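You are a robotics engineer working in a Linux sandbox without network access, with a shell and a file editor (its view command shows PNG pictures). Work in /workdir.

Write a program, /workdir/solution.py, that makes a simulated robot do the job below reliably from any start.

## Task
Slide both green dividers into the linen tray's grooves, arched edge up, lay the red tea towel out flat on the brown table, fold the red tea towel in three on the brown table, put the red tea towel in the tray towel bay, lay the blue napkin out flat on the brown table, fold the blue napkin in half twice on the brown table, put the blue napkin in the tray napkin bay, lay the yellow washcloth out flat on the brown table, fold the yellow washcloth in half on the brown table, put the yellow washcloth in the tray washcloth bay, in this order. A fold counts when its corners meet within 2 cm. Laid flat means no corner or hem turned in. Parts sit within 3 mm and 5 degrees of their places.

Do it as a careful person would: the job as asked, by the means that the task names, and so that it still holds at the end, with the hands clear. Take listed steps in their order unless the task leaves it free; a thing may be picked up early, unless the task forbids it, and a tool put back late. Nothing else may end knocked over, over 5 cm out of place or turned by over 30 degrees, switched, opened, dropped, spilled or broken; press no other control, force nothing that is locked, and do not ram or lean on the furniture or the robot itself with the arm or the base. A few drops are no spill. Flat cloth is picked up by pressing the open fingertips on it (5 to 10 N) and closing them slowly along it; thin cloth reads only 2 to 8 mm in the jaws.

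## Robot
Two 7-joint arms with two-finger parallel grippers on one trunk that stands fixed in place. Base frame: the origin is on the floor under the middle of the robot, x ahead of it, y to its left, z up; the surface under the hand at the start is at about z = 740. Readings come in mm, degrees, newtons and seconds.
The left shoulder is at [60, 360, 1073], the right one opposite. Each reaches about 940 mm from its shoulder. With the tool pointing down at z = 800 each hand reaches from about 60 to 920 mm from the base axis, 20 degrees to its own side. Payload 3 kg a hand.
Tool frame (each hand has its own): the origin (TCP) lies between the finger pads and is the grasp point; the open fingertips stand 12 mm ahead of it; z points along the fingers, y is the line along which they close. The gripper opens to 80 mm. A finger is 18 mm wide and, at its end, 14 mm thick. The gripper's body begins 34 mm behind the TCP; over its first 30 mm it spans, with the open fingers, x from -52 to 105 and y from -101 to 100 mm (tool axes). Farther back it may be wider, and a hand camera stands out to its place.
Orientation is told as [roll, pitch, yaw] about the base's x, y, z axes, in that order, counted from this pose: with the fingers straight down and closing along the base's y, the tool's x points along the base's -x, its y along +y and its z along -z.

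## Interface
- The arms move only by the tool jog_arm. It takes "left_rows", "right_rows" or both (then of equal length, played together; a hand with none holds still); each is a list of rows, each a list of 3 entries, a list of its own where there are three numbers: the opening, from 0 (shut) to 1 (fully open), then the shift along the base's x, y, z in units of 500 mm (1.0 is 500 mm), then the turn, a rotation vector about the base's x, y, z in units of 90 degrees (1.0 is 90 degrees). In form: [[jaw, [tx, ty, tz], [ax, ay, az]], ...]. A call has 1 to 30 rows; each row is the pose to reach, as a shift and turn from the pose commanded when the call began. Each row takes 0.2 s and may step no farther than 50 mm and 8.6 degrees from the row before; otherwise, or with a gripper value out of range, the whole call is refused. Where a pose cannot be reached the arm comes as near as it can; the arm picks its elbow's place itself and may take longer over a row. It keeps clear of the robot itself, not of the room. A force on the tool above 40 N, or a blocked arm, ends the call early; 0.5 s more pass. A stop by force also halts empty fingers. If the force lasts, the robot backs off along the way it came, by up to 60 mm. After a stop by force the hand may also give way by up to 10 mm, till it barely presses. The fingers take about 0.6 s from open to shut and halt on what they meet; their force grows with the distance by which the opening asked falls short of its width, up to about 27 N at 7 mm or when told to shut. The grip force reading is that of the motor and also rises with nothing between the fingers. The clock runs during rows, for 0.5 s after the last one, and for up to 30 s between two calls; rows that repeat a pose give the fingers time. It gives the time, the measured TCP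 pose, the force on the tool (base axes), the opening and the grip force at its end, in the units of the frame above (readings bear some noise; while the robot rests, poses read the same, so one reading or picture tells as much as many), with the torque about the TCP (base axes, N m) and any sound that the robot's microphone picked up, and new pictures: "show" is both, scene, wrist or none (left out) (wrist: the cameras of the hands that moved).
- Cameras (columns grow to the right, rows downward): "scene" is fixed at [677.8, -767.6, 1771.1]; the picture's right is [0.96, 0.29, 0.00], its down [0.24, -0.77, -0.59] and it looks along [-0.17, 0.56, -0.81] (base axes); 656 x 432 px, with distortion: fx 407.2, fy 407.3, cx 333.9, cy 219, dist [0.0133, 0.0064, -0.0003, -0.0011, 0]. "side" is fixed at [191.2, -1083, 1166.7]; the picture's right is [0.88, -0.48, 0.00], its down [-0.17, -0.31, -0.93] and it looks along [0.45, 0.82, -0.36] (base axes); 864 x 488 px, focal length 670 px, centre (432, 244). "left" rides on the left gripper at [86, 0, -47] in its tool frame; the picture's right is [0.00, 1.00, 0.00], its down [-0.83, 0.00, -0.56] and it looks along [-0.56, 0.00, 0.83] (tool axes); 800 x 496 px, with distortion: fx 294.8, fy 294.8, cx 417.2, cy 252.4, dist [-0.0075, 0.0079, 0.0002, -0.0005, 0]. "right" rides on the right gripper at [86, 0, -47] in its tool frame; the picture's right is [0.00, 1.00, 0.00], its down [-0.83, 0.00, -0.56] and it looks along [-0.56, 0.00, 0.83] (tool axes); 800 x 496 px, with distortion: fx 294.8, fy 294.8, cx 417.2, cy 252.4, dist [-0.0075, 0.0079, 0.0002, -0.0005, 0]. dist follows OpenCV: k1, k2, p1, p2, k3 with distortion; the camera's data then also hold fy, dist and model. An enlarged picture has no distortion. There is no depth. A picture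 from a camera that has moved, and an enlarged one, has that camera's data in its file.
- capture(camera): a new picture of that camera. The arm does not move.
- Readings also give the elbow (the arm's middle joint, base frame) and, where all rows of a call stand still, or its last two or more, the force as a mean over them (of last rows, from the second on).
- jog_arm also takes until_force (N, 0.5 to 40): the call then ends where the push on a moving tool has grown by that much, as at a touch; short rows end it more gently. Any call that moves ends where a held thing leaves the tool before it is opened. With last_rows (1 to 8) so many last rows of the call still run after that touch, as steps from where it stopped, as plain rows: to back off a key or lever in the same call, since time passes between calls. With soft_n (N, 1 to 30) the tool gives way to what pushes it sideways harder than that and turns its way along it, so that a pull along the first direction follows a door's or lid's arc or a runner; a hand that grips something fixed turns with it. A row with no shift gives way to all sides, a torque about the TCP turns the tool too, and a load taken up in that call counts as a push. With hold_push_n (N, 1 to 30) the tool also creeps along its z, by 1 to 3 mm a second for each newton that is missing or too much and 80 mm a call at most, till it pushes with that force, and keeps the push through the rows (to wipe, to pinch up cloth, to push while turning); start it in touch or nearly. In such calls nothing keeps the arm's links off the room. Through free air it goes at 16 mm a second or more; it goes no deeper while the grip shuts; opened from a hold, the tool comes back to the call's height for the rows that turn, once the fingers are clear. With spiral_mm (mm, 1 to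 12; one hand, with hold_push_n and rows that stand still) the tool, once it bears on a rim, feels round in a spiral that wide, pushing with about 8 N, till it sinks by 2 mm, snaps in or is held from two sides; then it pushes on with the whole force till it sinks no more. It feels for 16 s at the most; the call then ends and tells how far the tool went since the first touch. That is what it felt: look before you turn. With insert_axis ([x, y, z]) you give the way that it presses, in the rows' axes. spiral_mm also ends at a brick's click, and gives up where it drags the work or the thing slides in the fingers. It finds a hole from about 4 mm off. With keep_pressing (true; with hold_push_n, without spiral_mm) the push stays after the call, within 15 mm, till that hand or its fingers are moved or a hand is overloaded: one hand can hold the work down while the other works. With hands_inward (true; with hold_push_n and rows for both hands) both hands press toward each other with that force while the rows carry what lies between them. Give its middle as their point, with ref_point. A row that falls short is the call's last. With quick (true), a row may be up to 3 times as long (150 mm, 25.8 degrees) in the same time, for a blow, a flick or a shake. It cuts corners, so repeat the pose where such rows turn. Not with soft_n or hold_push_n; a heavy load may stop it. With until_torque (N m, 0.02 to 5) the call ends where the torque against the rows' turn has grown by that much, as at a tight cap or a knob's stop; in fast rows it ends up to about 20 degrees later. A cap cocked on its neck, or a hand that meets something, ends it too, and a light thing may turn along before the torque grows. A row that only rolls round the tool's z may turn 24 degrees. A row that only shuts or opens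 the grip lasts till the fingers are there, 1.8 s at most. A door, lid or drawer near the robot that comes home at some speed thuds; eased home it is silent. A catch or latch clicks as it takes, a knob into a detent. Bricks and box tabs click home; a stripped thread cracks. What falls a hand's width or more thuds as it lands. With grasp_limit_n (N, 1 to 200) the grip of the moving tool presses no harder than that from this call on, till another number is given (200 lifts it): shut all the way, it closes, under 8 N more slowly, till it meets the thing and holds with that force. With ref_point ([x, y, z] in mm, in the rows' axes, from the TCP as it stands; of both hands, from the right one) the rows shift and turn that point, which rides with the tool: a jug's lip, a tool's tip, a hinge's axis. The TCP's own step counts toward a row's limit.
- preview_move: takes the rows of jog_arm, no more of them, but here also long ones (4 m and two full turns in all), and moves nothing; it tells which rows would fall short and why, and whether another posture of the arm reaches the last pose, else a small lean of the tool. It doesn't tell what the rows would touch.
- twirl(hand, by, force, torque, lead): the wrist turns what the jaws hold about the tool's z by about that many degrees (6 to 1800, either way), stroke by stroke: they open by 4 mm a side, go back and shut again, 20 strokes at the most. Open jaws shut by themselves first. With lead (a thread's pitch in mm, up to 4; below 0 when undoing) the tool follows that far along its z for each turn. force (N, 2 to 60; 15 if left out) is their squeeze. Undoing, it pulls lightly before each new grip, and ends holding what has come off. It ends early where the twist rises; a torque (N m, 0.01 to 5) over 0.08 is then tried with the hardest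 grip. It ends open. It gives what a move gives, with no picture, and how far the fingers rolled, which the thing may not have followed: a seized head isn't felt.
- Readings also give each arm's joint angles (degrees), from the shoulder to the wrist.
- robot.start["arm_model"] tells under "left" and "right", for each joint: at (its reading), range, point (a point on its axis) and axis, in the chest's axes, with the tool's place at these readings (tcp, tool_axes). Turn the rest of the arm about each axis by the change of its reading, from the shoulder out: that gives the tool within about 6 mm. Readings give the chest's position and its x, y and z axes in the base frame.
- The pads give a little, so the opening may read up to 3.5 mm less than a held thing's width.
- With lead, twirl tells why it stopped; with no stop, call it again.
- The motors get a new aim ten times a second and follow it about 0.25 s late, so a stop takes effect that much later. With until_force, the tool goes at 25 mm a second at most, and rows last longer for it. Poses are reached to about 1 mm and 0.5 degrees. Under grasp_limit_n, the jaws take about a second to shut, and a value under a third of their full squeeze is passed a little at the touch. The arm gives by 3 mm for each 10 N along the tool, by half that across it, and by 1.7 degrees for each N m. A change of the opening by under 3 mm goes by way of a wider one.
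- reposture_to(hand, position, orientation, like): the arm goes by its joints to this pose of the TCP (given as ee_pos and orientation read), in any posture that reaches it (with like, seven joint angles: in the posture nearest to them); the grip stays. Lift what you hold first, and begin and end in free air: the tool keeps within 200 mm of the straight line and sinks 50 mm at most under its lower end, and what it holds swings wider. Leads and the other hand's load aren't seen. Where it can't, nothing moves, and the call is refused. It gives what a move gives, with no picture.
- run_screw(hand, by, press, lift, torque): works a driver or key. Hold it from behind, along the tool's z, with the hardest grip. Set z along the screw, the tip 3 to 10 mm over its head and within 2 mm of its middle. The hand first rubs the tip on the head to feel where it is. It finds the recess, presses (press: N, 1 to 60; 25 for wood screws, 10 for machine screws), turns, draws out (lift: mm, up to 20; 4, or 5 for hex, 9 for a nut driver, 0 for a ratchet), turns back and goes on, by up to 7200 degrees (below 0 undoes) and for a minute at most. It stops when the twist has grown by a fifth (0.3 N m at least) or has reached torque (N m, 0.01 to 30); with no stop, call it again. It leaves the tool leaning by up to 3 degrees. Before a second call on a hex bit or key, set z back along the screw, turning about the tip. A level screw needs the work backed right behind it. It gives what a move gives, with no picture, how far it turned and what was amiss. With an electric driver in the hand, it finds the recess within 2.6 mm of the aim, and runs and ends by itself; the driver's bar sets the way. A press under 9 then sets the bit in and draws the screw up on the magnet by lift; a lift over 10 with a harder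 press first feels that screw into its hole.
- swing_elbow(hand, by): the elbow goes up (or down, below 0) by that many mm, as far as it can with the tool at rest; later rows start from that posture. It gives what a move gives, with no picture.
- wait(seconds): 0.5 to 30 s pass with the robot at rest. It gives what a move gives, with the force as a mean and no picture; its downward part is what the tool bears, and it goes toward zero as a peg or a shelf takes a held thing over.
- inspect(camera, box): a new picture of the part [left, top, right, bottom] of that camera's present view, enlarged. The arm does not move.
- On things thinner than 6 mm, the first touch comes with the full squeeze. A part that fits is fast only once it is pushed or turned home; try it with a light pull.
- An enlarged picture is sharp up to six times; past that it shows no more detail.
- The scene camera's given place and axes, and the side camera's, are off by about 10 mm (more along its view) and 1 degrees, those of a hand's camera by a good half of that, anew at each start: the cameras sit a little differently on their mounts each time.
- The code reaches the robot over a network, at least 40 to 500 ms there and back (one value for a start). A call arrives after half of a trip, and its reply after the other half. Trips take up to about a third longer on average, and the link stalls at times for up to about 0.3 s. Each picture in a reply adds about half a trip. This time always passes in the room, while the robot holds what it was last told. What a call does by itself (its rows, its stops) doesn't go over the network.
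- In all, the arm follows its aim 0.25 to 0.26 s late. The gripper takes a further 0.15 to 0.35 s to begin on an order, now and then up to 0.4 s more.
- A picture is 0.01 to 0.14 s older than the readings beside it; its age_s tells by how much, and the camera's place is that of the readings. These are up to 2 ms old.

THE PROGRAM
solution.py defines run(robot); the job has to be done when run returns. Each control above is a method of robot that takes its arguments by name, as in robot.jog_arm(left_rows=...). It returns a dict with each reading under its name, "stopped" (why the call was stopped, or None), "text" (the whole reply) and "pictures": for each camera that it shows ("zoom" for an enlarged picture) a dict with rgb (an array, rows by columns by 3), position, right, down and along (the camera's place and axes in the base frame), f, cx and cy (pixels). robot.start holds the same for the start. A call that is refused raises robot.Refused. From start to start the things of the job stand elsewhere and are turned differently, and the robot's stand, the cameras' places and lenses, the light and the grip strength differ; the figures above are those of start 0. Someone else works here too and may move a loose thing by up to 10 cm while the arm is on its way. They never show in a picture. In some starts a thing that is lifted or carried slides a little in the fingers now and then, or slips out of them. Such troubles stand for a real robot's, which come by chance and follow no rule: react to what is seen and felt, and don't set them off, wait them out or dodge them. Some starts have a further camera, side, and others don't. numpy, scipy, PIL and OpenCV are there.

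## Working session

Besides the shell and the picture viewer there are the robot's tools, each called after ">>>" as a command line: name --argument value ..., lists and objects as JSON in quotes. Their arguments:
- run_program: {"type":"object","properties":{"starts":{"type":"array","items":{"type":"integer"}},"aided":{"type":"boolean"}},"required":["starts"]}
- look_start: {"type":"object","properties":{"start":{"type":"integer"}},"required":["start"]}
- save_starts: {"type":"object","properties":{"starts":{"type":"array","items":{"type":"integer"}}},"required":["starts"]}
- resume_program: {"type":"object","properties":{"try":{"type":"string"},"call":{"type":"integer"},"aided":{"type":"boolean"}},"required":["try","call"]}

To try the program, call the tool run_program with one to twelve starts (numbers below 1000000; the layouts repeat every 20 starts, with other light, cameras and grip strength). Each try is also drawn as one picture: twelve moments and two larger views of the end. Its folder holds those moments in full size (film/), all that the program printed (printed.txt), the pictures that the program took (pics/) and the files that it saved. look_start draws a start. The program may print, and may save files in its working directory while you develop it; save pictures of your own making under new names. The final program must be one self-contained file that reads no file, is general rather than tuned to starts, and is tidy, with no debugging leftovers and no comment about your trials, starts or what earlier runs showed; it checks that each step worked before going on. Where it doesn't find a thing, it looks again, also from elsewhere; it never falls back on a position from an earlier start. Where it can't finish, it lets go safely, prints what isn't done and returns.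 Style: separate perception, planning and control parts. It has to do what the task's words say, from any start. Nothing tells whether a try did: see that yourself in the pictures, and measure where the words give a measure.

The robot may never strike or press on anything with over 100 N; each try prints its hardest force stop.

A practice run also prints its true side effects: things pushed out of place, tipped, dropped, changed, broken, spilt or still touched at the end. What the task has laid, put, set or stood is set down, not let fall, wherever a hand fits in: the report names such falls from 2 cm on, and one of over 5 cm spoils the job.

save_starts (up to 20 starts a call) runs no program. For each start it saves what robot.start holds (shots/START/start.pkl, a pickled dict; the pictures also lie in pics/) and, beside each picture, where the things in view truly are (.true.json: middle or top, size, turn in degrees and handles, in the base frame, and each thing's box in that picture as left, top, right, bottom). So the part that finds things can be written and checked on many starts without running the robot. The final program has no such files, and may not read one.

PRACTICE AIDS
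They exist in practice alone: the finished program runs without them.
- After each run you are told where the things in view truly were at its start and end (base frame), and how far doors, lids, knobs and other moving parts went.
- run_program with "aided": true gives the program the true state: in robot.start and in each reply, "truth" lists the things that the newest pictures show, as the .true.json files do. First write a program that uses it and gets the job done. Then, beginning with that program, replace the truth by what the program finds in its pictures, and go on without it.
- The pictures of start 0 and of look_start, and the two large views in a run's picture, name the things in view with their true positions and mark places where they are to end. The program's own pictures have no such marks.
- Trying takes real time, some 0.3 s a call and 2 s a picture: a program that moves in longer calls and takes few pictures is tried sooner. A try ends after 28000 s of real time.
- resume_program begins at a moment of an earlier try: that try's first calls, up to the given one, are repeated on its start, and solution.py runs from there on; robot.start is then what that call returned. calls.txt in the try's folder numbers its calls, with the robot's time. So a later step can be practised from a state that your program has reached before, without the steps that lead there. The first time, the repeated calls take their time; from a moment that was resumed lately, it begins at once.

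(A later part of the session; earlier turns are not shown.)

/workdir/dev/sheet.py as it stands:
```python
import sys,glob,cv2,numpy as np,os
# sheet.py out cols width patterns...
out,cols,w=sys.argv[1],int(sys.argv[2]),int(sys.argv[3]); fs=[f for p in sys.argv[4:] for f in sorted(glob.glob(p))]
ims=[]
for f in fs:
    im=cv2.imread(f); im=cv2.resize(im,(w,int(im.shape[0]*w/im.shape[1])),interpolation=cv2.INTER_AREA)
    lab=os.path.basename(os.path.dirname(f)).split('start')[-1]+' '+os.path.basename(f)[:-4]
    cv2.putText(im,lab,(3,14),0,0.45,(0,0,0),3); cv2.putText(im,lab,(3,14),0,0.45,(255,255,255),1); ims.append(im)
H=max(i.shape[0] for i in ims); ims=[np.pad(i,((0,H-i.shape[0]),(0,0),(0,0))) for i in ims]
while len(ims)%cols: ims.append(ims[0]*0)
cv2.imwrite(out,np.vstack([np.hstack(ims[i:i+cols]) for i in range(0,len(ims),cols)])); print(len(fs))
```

```bash
cd /workdir; ls runs | tail -5; python3 dev/ev.py 029 0 5 17 9 10 11 19 16 1 2>&1 | cut -c1-220 | head -150
```

```text
029_start19
029_start5
029_start6
029_start7
029_start9
0: r21 sh b39 T y41 ![34] sh b46 S b58 S b102 S b100 {FLAT 297 282 288 288 c8 b7 B291x299 t=239} F[2.3,2.4] b53 {FOLD 2 Y 148 294 147 299 c4 b4 B304x150 t=284} ![104] EXP EXP b28 {top F 150 160 149 151 c9 b10 B162x153} !
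5: r20 sh b39 T y41 sh b43 S b63 S b102 {FLAT 288 294 295 291 c2 b3 B295x302 t=205} F[2.2,2.2] b53 {FOLD 2 Y 146 301 146 295 c5 b4 B302x150 t=251} EXP EXP b28 {top F 152 166 146 147 c12 b12 B163x152} ![113] ![114] G[4.5]
17: r20 sh b38 T y40 ![34] sh b37 ref S b87 S b92 S b100 {FLAT 291 289 286 288 c9 b10 B294x293 t=259} F[2.1,1.9] b52 {FOLD 2 Y 145 288 147 298 c2 b2 B300x148 t=304} ![104] EXP ![106] EXP b27 {top F 146 159 150 148 c10 b1
9: r20 sh b39 T y41 sh b49 T b38 S b68 S b101 {FLAT 287 288 295 288 c5 b5 B298x297 t=259} F[2.3,2.3] b53 {FOLD 2 Y 147 297 150 300 c6 b6 B304x151 t=306} EXP ![101] EXP b28 {top F 150 158 151 151 c13 b12 B157x154} G[4.4] 
10: r20 sh b39 T y40 sh b46 S b49 S b90 S b102 {FLAT 292 292 292 290 c5 b5 B299x295 t=245} F[2.2,2.1] b53 {FOLD 2 Y 148 295 148 299 c4 b5 B305x150 t=289} EXP EXP b27 {top F 148 151 148 150 c3 b3 B155x150} ![127] G[5.8] {
11: r20 sh b39 T y40 sh b50 S b58 S b98 {FLAT 290 281 285 285 c4 b8 B299x292 t=193} F[2.1,2.3] b52 {FOLD 2 Y 146 291 145 296 c2 b3 B299x147 t=238} EXP EXP b27 {top F 152 160 148 150 c8 b9 B161x153} G[3.5] {back_off open 
19: r21 sh b39 T y41 sh b45 S b65 S b101 {FLAT 288 293 292 289 c9 b8 B295x295 t=199} F[2.3,2.2] b54 {FOLD 2 Y 145 301 150 303 c8 b8 B308x156 t=245} EXP ![90] EXP b28 {top F 171 148 139 162 c16 b18 B165x178} G[2.7] {back_
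16: r20 sh b39 T y41 sh b50 SX[2.8,0.0] b50 S b53 S b100 S b99 {FLAT 296 281 289 285 c8 b9 B293x297 t=292} F[1.9,1.9] b52 {FOLD 2 Y 149 293 146 298 c6 b6 B302x150 t=339} ![115] EXP EXP b28 {top F 171 154 144 156 c14 b14 
1: r20 sh b39 T y41 ![34] sh b47 T b40 S b53 S b100 {FLAT 285 289 291 287 c7 b6 B304x292 t=231} F[2.7,2.3] b53 {FOLD 2 Y 146 297 147 296 c1 b2 B302x148 t=275} EXP EXP b30 {top F 182 165 142 156 c23 b19 B163x182} ![125] G
```

```bash
cd /workdir; cat dev/x14.py; wc -l src/*.py
```

```text
def is_folded(o,fold):
    f=Frame(o); return f.cut.max()<22 and abs(f.sides-fold.extent[::-1]*2).max()<25
OPT=dict(inset=5)
def line_pinches(outline, frame, fold):
    before, a, b, after = frame.corners
    first, last = a + fold.share * (before - a), b + fold.share * (after - b)
    along, offsets = unit(last - first), outline.points - first
    runs = offsets[abs(cross2(along, offsets)) < fold.nip.bite] @ along
    far = runs > size(last - first) / 2
    return [Pinch(first + run * along + fold.nip.bite * left_of(along), left_of(along))
            for run in (np.median(runs[~far]) + (OPT['inset'] if fold.layers==4 else 13.5), np.median(runs[far]) - (10.5 if fold.layers==4 else 13.5))]
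def top_look(H,c,tag):
    arms=H.arms; H.look(c); spot=H.places[c]; H.clear_for(['right'])
    v=arms.view_from('right',overhead('right',lifted(spot,H.z),290,180),0.6)
    o=H.outline_in(v,c,spot)
    if not o or o.cut_off: o=H.look(c)
    H.places[c]=o.centre; LAST.update(o=o,name='last.jpg',text='')
    i,j=np.round(o.plan.pixel(o.centre)).astype(int)[::-1]
    im=cv2.resize(o.plan.rgb[i-115:i+115,j-115:j+115,::-1],None,fx=2,fy=2,interpolation=cv2.INTER_CUBIC)
    cv2.putText(im,desc(o),(5,452),0,.65,(255,255,255),2); cv2.imwrite(f't{SPY[0].n:03d}_{tag}.jpg',im); log('NOTE top',tag,desc(o))
    close_look(arms,o,tag,['right']); return o

LIMIT=345
# first opening, slide, first press, lift, second opening, second press, inset, stow shut
A,B,C,D=(40,0,7,14,34,7,15),(44,0,7,26,26,2.5,15),(40,1.75,7,8,34,4,15),(56,0,5,12,26,2.5,22)
PLAN={0:A+(0,),5:A+(3.2,),17:A+(2.4,),6:B+(0,),7:B+(3.2,),9:B+(2.4,),10:C+(3.2,),11:C+(0,),19:C+(2.4,),15:D+(2.4,),16:D+(3.2,),1:D+(0,)}
_flat=is_flat
def is_flat(o,c,l): return _flat(o,c,l+3)
def EXP(robot,key):
    w1,slide,p1,lift,w2,p2,OPT['inset'],gentle=PLAN[key]; T,N,W=CLOTHS
    arms,scene=bare_scene(robot); L=Linen(arms,scene); instrument(L,LIMIT); H=L.hands; LAST['var']=str(gentle)
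    o=L.fold(N,L.flatten(N,shake=False),N.folds[0]); LAST['two']=True; scene.rest_y=50
    n1,n2=Nip(w1/2,w1,.5,p1,0,2.2,slide),Nip(w2/2,w2,.5,p2); f=N.folds[1]._replace(share=.5,nip=n1)
    frame=Frame(o,f.way); grips=next(filter(H.hover,plan_pairs(line_pinches(o,frame,f),H.z)))
    grips=H.pinch(N,grips,n1,2)
    arms.rise(HANDS,lift+2,step=8,hold=1); near(arms,['right'],'lifted')
    arms.move({h:[Step(opening=w2)] for h in HANDS},hold=1); near(arms,HANDS,'reopen')
    def moved(g):
        d=(w2-w1)/2*g.pinch.inward; return g._replace(pinch=Pinch(g.pinch.at+d,g.pinch.inward),pose=Pose(g.pose.at+lifted(d,0),g.pose.axes))
    grips=H.pinch(N,{h:moved(g) for h,g in grips.items()},n2,-4,0)
    lg=H.let_go; H.let_go=lambda g,s=(0,0),op=34: lg(g,unit(s)*(w1/2+w2/2+.6*lift+8),op)
    if grips: H.drape(N,grips,f._replace(nip=n2),fold_route(scene,f._replace(nip=n1._replace(bite=w1/2+8)),frame))
    LAST['two']=False; H.let_go=lg
    o=top_look(H,N,'F')
    if o.area>.31*290*290 or arms.reading['t']>400: return
    Cloth.nip=property(lambda c:SPINE_NIP._replace(shut=gentle))
    L.make_stow(N,o); H.look_in_bay(N)
def bare_scene(robot):
    arms=Arms(robot); scene=Scene(arms); scene.survey(); arms.go("left", HOME["left"]); scene.rest_y=40; scene.rest_at=vec(780,-140)
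    log('scene',scene.table_z,scene.near_x,scene.wall_y,scene.rest_y); return arms,scene
   121 src/a_base.py
   141 src/b_camera.py
   214 src/c_rigid.py
   160 src/d_cloth.py
   185 src/e_plan.py
   338 src/f_cloth_plan.py
   155 src/g_arms.py
    73 src/h_scene.py
   188 src/i_dividers.py
   273 src/j_cloth.py
   151 src/k_linen.py
    20 src/z_job.py
  2019 total
```

```bash
cd /workdir; python3 dev/ev.py 029 0 5 17 9 10 11 19 16 1 2>&1 | sed 's/.*FOLD 2//' | cut -c1-420; python3 dev/sheet.py v/a.png 5 380 'runs/029*/t[0-9]*.jpg'; ls runs/029_start10
```

```text
 Y 148 294 147 299 c4 b4 B304x150 t=284} ![104] EXP EXP b28 {top F 150 160 149 151 c9 b10 B162x153} ![129] ![130] G[3.7] {back_off open } {BAY 138 144 150 132 c5 b6 B144x149 } t=383.9
 Y 146 301 146 295 c5 b4 B302x150 t=251} EXP EXP b28 {top F 152 166 146 147 c12 b12 B163x152} ![113] ![114] G[4.5] {back_off open } {BAY 162 141 140 144 c13 b12 B146x159 } t=349.4
 Y 145 288 147 298 c2 b2 B300x148 t=304} ![104] EXP ![106] EXP b27 {top F 146 159 150 148 c10 b11 B159x151} G[2.9] {back_off open } {BAY 149 145 136 144 c11 b10 B147x149 } t=417.6
 Y 147 297 150 300 c6 b6 B304x151 t=306} EXP ![101] EXP b28 {top F 150 158 151 151 c13 b12 B157x154} G[4.4] {back_off open } {BAY 128 145 129 134 c9 b13 B147x142 } t=410.8
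 Y 148 295 148 299 c4 b5 B305x150 t=289} EXP EXP b27 {top F 148 151 148 150 c3 b3 B155x150} ![127] G[5.8] {back_off open } {BAY 141 131 140 162 c18 b17 B165x145 } t=388.9
 Y 146 291 145 296 c2 b3 B299x147 t=238} EXP EXP b27 {top F 152 160 148 150 c8 b9 B161x153} G[3.5] {back_off open } {BAY 149 146 139 143 c6 b6 B147x149 } t=334.8
 Y 145 301 150 303 c8 b8 B308x156 t=245} EXP ![90] EXP b28 {top F 171 148 139 162 c16 b18 B165x178} G[2.7] {back_off open } {BAY 121 132 156 171 c19 b18 B163x157 } t=346.4
 Y 149 293 146 298 c6 b6 B302x150 t=339} ![115] EXP EXP b28 {top F 171 154 144 156 c14 b14 B161x168} t=417.6
 Y 146 297 147 296 c1 b2 B302x148 t=275} EXP EXP b30 {top F 182 165 142 156 c23 b19 B163x182} ![125] G[2.5] {back_off open } {BAY 161 125 142 169 c19 b15 B160x161 } t=374.6
9
b137b.jpg
bay137b.pkl
c124_F_r.jpg
c124_F_r.pkl
calls.txt
f103_shut_l.jpg
f103_shut_r.jpg
f104_lifted_r.jpg
f105_reopen_l.jpg
f105_reopen_r.jpg
f107_shut_l.jpg
f107_shut_r.jpg
f109_drahang_l.jpg
f109_drahang_r.jpg
f110_dralaid_l.jpg
f110_dralaid_r.jpg
f129_layhang_r.jpg
f131_laydown_r.jpg
f132_bacopen_r.jpg
film
film.png
last.jpg
log.txt
o010r.jpg
o020b.jpg
o031y.jpg
o041b.jpg
o056b.jpg
o071b.jpg
o085b.jpg
o099b.jpg
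o117b.jpg
p010.pkl
p020.pkl
p031.pkl
p041.pkl
p056.pkl
p071.pkl
p085.pkl
p099.pkl
p117.pkl
pics
printed.txt
solution.py
t121_F.jpg
```

View /workdir/v/a.png

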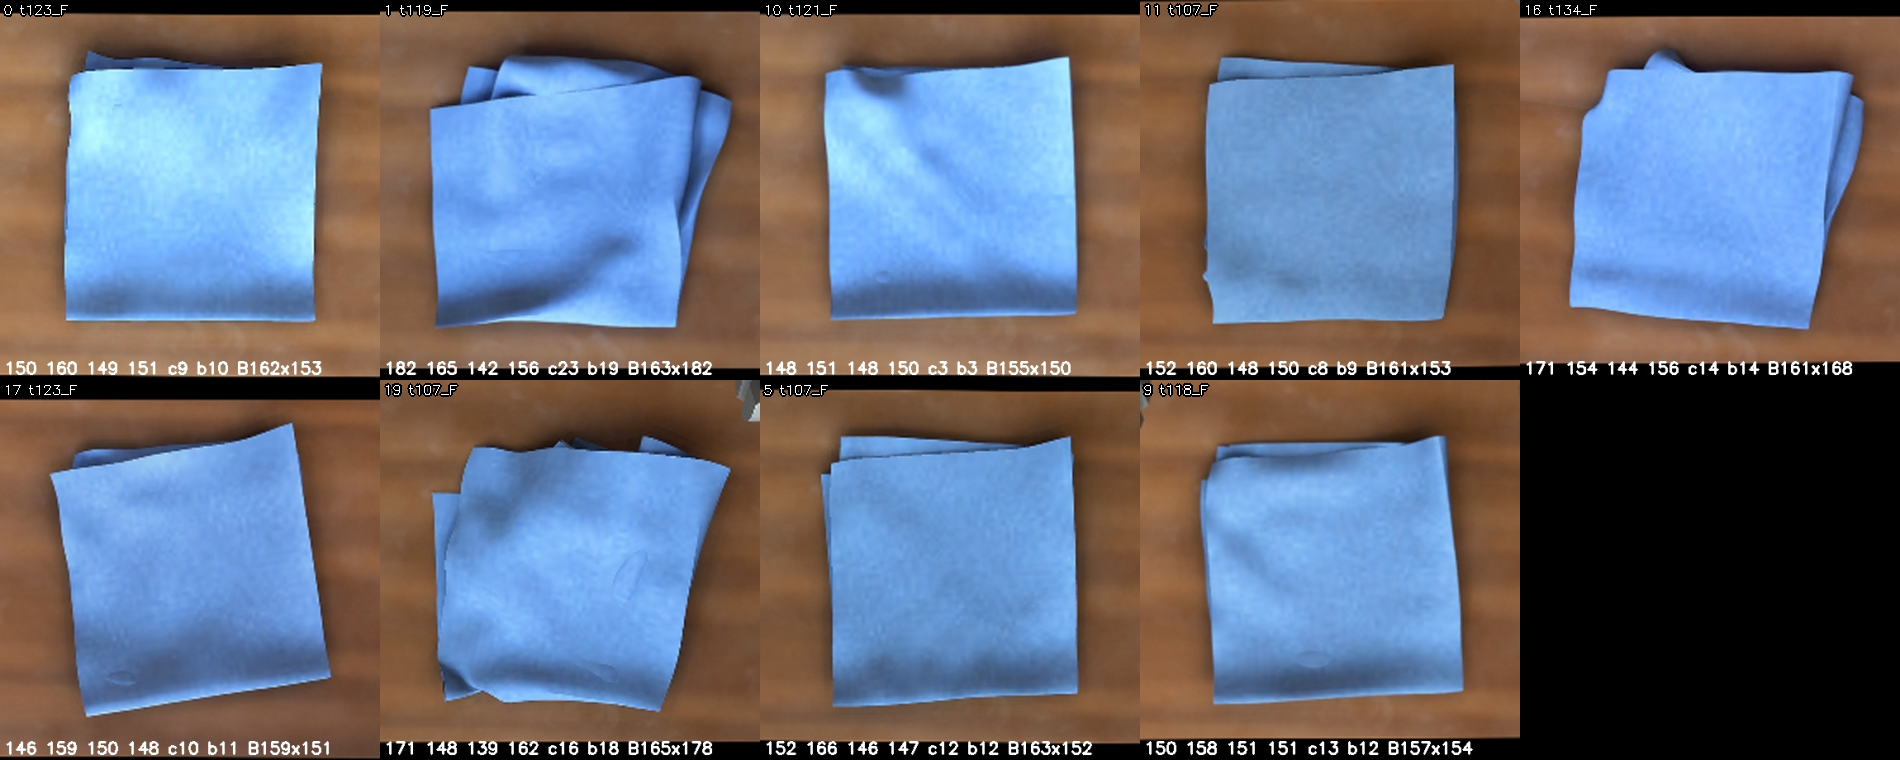

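```bash
cd /workdir; cat src/a_base.py src/d_cloth.py
```

```text
"""Fits the linen tray's two dividers, then spreads, folds and stows three cloths.

Lengths are in mm, angles in degrees, places in the robot's base frame. The parts:
geometry, perception (pictures to poses and outlines), planning (poses and outlines to
grasps and paths), control (the arms) and the job that ties them together.
"""
import itertools
import math
from collections import namedtuple

import cv2
import numpy as np
from scipy import ndimage
from scipy.optimize import least_squares
from scipy.spatial.transform import Rotation

# The robot.
HANDS = ("left", "right")
SHOULDER = {"left": (60.0, 360.0, 1073.0), "right": (60.0, -360.0, 1073.0)}
UPPER_ARM, FOREARM = 326.6, 392.8
ARM_LENGTH, ARM_FOLDED = 719.0, 235.0  # shoulder to wrist, at the most and at the least
WRIST_BACK, WRIST_ASIDE = 207.0, 88.0  # the wrist, from the TCP
FINGERTIP = 12.3                       # ahead of the TCP
FULL_OPENING = 80.0
CAMERA_AT = np.array([86.0, 0.0, -47.0])
CAMERA_ALONG = np.array([-0.559, 0.0, 0.829])
NOMINAL_TABLE = 740.0

# The tray and its dividers.
TRAY_LENGTH, TRAY_WIDTH = 580.0, 313.0
TRAY_RIM, TRAY_FLOOR = 45.0, 8.0       # above the table
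GROOVE_AT, RIB_OUTSIDE = 98.0, 12.4    # from the tray's middle, from the groove's middle
BAY_PITCH = 191.5
DIVIDER_THICK, DIVIDER_LENGTH, DIVIDER_HEIGHT = 10.0, 292.0, 52.0
ARCH_RUN, ARCH_RISE = 36.0, 15.0
REST_LENGTH, REST_WIDTH = 180.0, 80.0

# How the fingers shut on cloth: how far in from its border or a line the inner one starts, their
# opening, the inner one's share of the travel, the push on the table and how much lower the outer
# one stands. Layers gather together only while they slide on the table: so far the hand goes
# sideways for each millimetre that it shuts, and at least so wide a grip on all of them reads.
Nip = namedtuple("Nip", "bite opening drift press step shut slide", defaults=(0, 0, 0))
HEM_NIP, LINE_NIP = Nip(30, 40, 0, 7), Nip(20, 40, 0.5, 7)
PLIES_NIP, ENDS_NIP = Nip(22, 44, 0.5, 7, 0, 0, 1.75), Nip(34, 43, 0, 7, 1, 2.6)
SPINE_NIP, STACK_NIP = Nip(46, 54, 0, 9, 2.5), Nip(46, 50, 0.5, 9)

# The cloths, in the order of their bays. For a fold the cloth is pinched along the line at a share
# of its extent from the side that lies farthest along a way, and laid down along that way; it is
# then so many layers thick and so long along x and y. It is stowed by the side that lies farthest
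# along its handle, and drawn into its bay along its lead.
Fold = namedtuple("Fold", "way share nip layers extent")
Cloth = namedtuple("Cloth", "name colour length width thick folds handle nip lead")
TOWEL = Cloth("red tea towel", "red", 420.0, 252.0, 1.3,
              (Fold((1, 0), 0.672, LINE_NIP, 3, (140, 252)),), (1, 0), SPINE_NIP, (-1, 0))
NAPKIN = Cloth("blue napkin", "blue", 290.0, 290.0, 0.9,
               (Fold((0, 1), 0.503, LINE_NIP, 2, (290, 145)), Fold((1, 0), 0.483, PLIES_NIP, 4, (145, 145))),
               (1, 0), SPINE_NIP, (0, -1))
WASHCLOTH = Cloth("yellow washcloth", "yellow", 260.0, 260.0, 3.1,
                  (Fold((1, 0), 0.5, LINE_NIP, 2, (134, 262)),), (0, 1), STACK_NIP, (0, 1))
CLOTHS = (TOWEL, NAPKIN, WASHCLOTH)


class Unfinished(Exception):
    """A step could not be brought to its end."""


# ======================================================================================
# Geometry
# ======================================================================================

UP = np.array([0.0, 0.0, 1.0])
Pose = namedtuple("Pose", "at axes")


def vec(*values):
    return np.array(values, float)


def size(v):
    return float(np.linalg.norm(v))


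def unit(v):
    return np.asarray(v, float) / max(size(v), 1e-9)


def lifted(xy, z):
    """The point or points with these x and y at height z."""
    xy = np.asarray(xy, float)[..., :2]
    return np.concatenate([xy, np.full(xy.shape[:-1] + (1,), float(z))], axis=-1)


def heading(v):
    return math.degrees(math.atan2(v[1], v[0]))


def toward(angle):
    return vec(math.cos(math.radians(angle)), math.sin(math.radians(angle)))


def left_of(v):
    return vec(-v[1], v[0])


def cross2(a, b):
    return a[..., 0] * b[..., 1] - a[..., 1] * b[..., 0]


def turn(axis, angle):
    return Rotation.from_rotvec(unit(axis) * math.radians(angle)).as_matrix()


def angle_of(rotation):
    return math.degrees(Rotation.from_matrix(rotation).magnitude())


def tool(yaw=0.0, pitch=0.0, roll=0.0):
    """The tool's axes for an orientation as the robot tells it."""
    return (Rotation.from_euler("xyz", [roll, pitch, yaw], degrees=True).as_matrix()
            @ np.diag([-1.0, 1.0, -1.0]))


# ======================================================================================
# Perception: cloths
# ======================================================================================

Tip = namedtuple("Tip", "at index arms inward angle trueness")


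def cloth_tones(plan, area):
    """For each colour, where a map shows it for sure and where it may, judged against the table."""
    rgb = cv2.GaussianBlur(plan.rgb.astype(np.float32), (0, 0), 0.8)
    tone = np.log(rgb + 4)
    sample = tone[area][::7]
    warm, sandy = sample[:, 0] - sample[:, 1], sample[:, 1] - sample[:, 2]
    brown = ((warm > 0.08) & (warm < 0.5) & (sandy > 0.08) & (sandy < 0.55)
             & (abs(warm - sandy) < 0.2) & (sample[:, 1] < 5.1))
    tone -= np.median(sample[brown] if brown.sum() > 200 else sample, axis=0)
    u, v, light = tone[..., 0] - tone[..., 1], tone[..., 1] - tone[..., 2], tone.mean(-1)
    glaring = (rgb[..., 1] > 232) & (rgb.max(-1) > 246)
    sure = {"red": (u - v > 0.42) & (u > 0.25) & (light > -0.7),
            "blue": (u + v < -1.1) & (v < -0.45) & (light > -1),
            "yellow": (v - u > 0.55) & (u > -0.42) & (light > -0.3)
            | glaring & (rgb[..., 0] > 246) & (rgb[..., 2] < 200)}
    likely = {"red": (u - v > 0.24) & (light > -0.55) | glaring
              | (light > 0.5) & (v - u < 0.15) & (u + v > -0.75),
              "blue": (u + v < -0.8) & (v < -0.35) | glaring & (rgb[..., 2] > rgb[..., 0]),
              "yellow": (v - u > 0.3) & (u > -0.45) & (light > -0.1)
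              | (v - u > 0.6) & (u > -0.3) & (light > -0.9)
              | (glaring | (light > 0.6) & (u < -0.08)) & (rgb[..., 2] <= rgb[..., 0])}
    return {colour: morph(mask & area, cv2.MORPH_OPEN, 2) for colour, mask in sure.items()}, likely


def cloth_mask(plan, colour, area, wood=False):
    """The region of a map that the cloth of this colour covers, or None; pale wood can look yellow."""
    area = area & plan.seen
    if area.sum() < 5000:
        return None
    sure, likely = cloth_tones(plan, area)
    sure["yellow"] &= np.logical_not(wood)
    if not sure[colour].any():
        return None
    distance = {name: ndimage.distance_transform_edt(~mask) for name, mask in sure.items() if mask.any()}
    nearest = distance[colour] < np.min(list(distance.values()), axis=0) + 3
    mask = likely[colour] & area & nearest & (distance[colour] < (42 if colour == "red" else 120))
    mask = morph(ndimage.binary_fill_holes(morph(mask, cv2.MORPH_CLOSE, 2)), cv2.MORPH_OPEN, 1)
    labels, count = ndimage.label(mask)
    mask = labels == 1 + np.argmax(np.bincount(labels[sure[colour]], minlength=count + 2)[1:])
    return mask if mask.sum() > 3000 else None


def bay_mask(plan, colour, area):
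    """The region of a map of the tray that the cloth of this colour covers, or None; judged against the wood."""
    rgb = cv2.GaussianBlur(plan.rgb.astype(np.float32), (0, 0), 0.8)
    u, v = np.moveaxis(-np.diff(np.log(rgb + 4)), -1, 0)
    area = area & plan.seen
    wooden = area & (u > 0) & (u < 0.42) & (v > 0.28) & (v < 0.75)
    if wooden.sum() > 500:
        u, v = u - np.median(u[wooden]), v - np.median(v[wooden])
    mask = {"red": (u - v > 0.22) & (v < -0.1),
            "blue": (u + v < -0.6) & (v < -0.35) & (v - u < 0.4) & (rgb[..., 2] >= rgb[..., 1] - 1),
            "yellow": (u > -0.42) & (v - u > 0.28 + 2 * np.maximum(u, 0)) | (rgb[..., :2].min(-1) > 238)}
    mask = morph(ndimage.binary_fill_holes(morph(mask[colour] & area, cv2.MORPH_CLOSE, 1)), cv2.MORPH_OPEN, 2)
    labels, count = ndimage.label(mask)
    mask = labels == 1 + np.argmax(np.bincount(labels.ravel(), minlength=count + 2)[1:])
    return mask if mask.sum() > 3000 else None


def fit_line(points):
    """A point on the best line, its direction from first to last, and the scatter about it."""
    middle = points.mean(0)
    _, spread, ways = np.linalg.svd(points - middle, full_matrices=False)
    return middle, ways[0] * np.sign(ways[0] @ (points[-1] - points[0])), spread[1] / math.sqrt(len(points))


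def bell(value, width):
    return math.exp(-0.5 * (value / width) ** 2)


class Outline:
    """A cloth's border on the table, counter-clockwise with a point every millimetre."""

    def __init__(self, plan, mask):
        self.plan, self.mask = plan, mask
        self.area, self.centre = float(mask.sum()), plan.xy[mask].mean(0)
        self.cut_off = (mask & ~ndimage.binary_erosion(plan.seen, iterations=3)).sum() > 20
        loop = ndimage.gaussian_filter1d(plan.place(max(contours(mask), key=len)), 1.5, axis=0, mode="wrap")
        loop = loop if cross2(loop, np.roll(loop, -1, 0)).sum() > 0 else loop[::-1]
        loop = np.vstack([loop, loop[:1]])
        run = np.r_[0, np.cumsum(np.linalg.norm(np.diff(loop, axis=0), axis=1))]
        self.points = np.column_stack([np.interp(np.arange(run[-1]), run, values) for values in loop.T])
        before = self.points - np.roll(self.points, 16, 0)
        after = np.roll(self.points, -16, 0) - self.points
        bend = np.degrees(np.arctan2(cross2(before, after), (before * after).sum(1)))
        peaks = (bend > 30) & (bend >= ndimage.maximum_filter1d(bend, 31, mode="wrap"))
        self.tips = [self.tip(index) for index in np.flatnonzero(peaks)]

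    def arc(self, first, last):
        """The border's points from one index on to another."""
        count = len(self.points)
        return self.points[(first + np.arange((last - first) % count + 1)) % count]

    def tip(self, index):
        """A bend of the border, with how much it looks like one of the cloth's own corners."""
        (a, back, rough_a), (b, on, rough_b) = (fit_line(self.arc(index - 36, index - 5)[::-1]),
                                                fit_line(self.arc(index + 5, index + 36)))
        angle, at = math.degrees(math.acos(np.clip(back @ on, -1, 1))), self.points[index]
        meet = a + back * cross2(b - a, on) / cross2(back, on) if 12 < angle < 168 else at
        blunt = np.linalg.norm(self.arc(index - 8, index + 8) - meet, axis=1).min()
        trueness = (bell(angle - 89, 12) * bell(max(blunt - 2, 0), 2.5)
                    * bell(max(rough_a, rough_b, 0.45) - 0.45, 0.8))
        inward = unit(back + on) if angle < 120 else unit(left_of(on - back))
        return Tip(meet if blunt < 4 else at, index, (back, on), inward, angle, trueness)

    def covers(self, xy):
        """True for those places that lie on the cloth."""
        column, row = np.moveaxis(np.clip(np.round(self.plan.pixel(xy)).astype(int), 0, len(self.mask) - 1), -1, 0)
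        return self.mask[row, column]

    def box(self):
        """The corners of the smallest rectangle round the cloth."""
        return cv2.boxPoints(cv2.minAreaRect(self.points.astype(np.float32))).astype(float)

    def corners(self):
        """The border's outermost points toward the four corners of its box, counter-clockwise."""
        box = self.box()
        ways = [unit(box[k] - box[k - 1]) + unit(box[k] - box[(k + 1) % 4]) for k in range(4)]
        return sorted((self.tip(int(np.argmax(self.points @ way))) for way in ways), key=lambda tip: tip.index)


class Frame:
    """The four-sided figure that an outline's straight sides make, and how far the outline strays."""

    def __init__(self, outline, way=(1, 0)):
        tips = outline.corners()
        first = max(range(4), key=lambda k: (tips[k - 1].at + tips[k].at) @ way)
        self.tips = [tips[(first + k) % 4] for k in (-2, -1, 0, 1)]
        arcs = [outline.arc(self.tips[k - 1].index, self.tips[k].index) for k in range(4)]
        lines = [fit_line(arc[len(arc) // 8:len(arc) - len(arc) // 8]) for arc in arcs]
        self.corners = np.array([a + u * cross2(b - a, v) / max(cross2(u, v), 0.1)
                                 for (a, u, _), (b, v, _) in zip(lines, lines[1:] + lines[:1])])
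        self.sides = np.linalg.norm(self.corners - np.roll(self.corners, 1, 0), axis=1)
        self.cut = np.array([np.linalg.norm(outline.points - corner, axis=1).min() * (not outline.covers(corner))
                             for corner in self.corners])
        self.bulge = max(abs(cross2(way, arc - at)).max() for arc, (at, way, _) in zip(arcs, lines))


def is_flat(outline, cloth, leeway=0.0):
    """True if the whole cloth shows, its length along x, with square corners and straight hems."""
    frame = Frame(outline)
    error = frame.sides - (cloth.width, cloth.length) * 2
    return (frame.cut.max() < 7.8 + leeway and frame.bulge < 11 + 1.5 * leeway
            and error.min() > -8 - 0.018 * cloth.length - leeway / 2 and error.max() < 13)


def is_folded(outline, fold):
    """True if the outline is the one that this fold makes when the corners meet."""
    frame = Frame(outline)
    sides = vec(*fold.extent[::-1] * 2)
    error = frame.sides - sides
    return frame.cut.max() < 15 and frame.bulge < 15 and error.min() > -15 and (error < np.where(sides > 200, 18, 13)).all()
```

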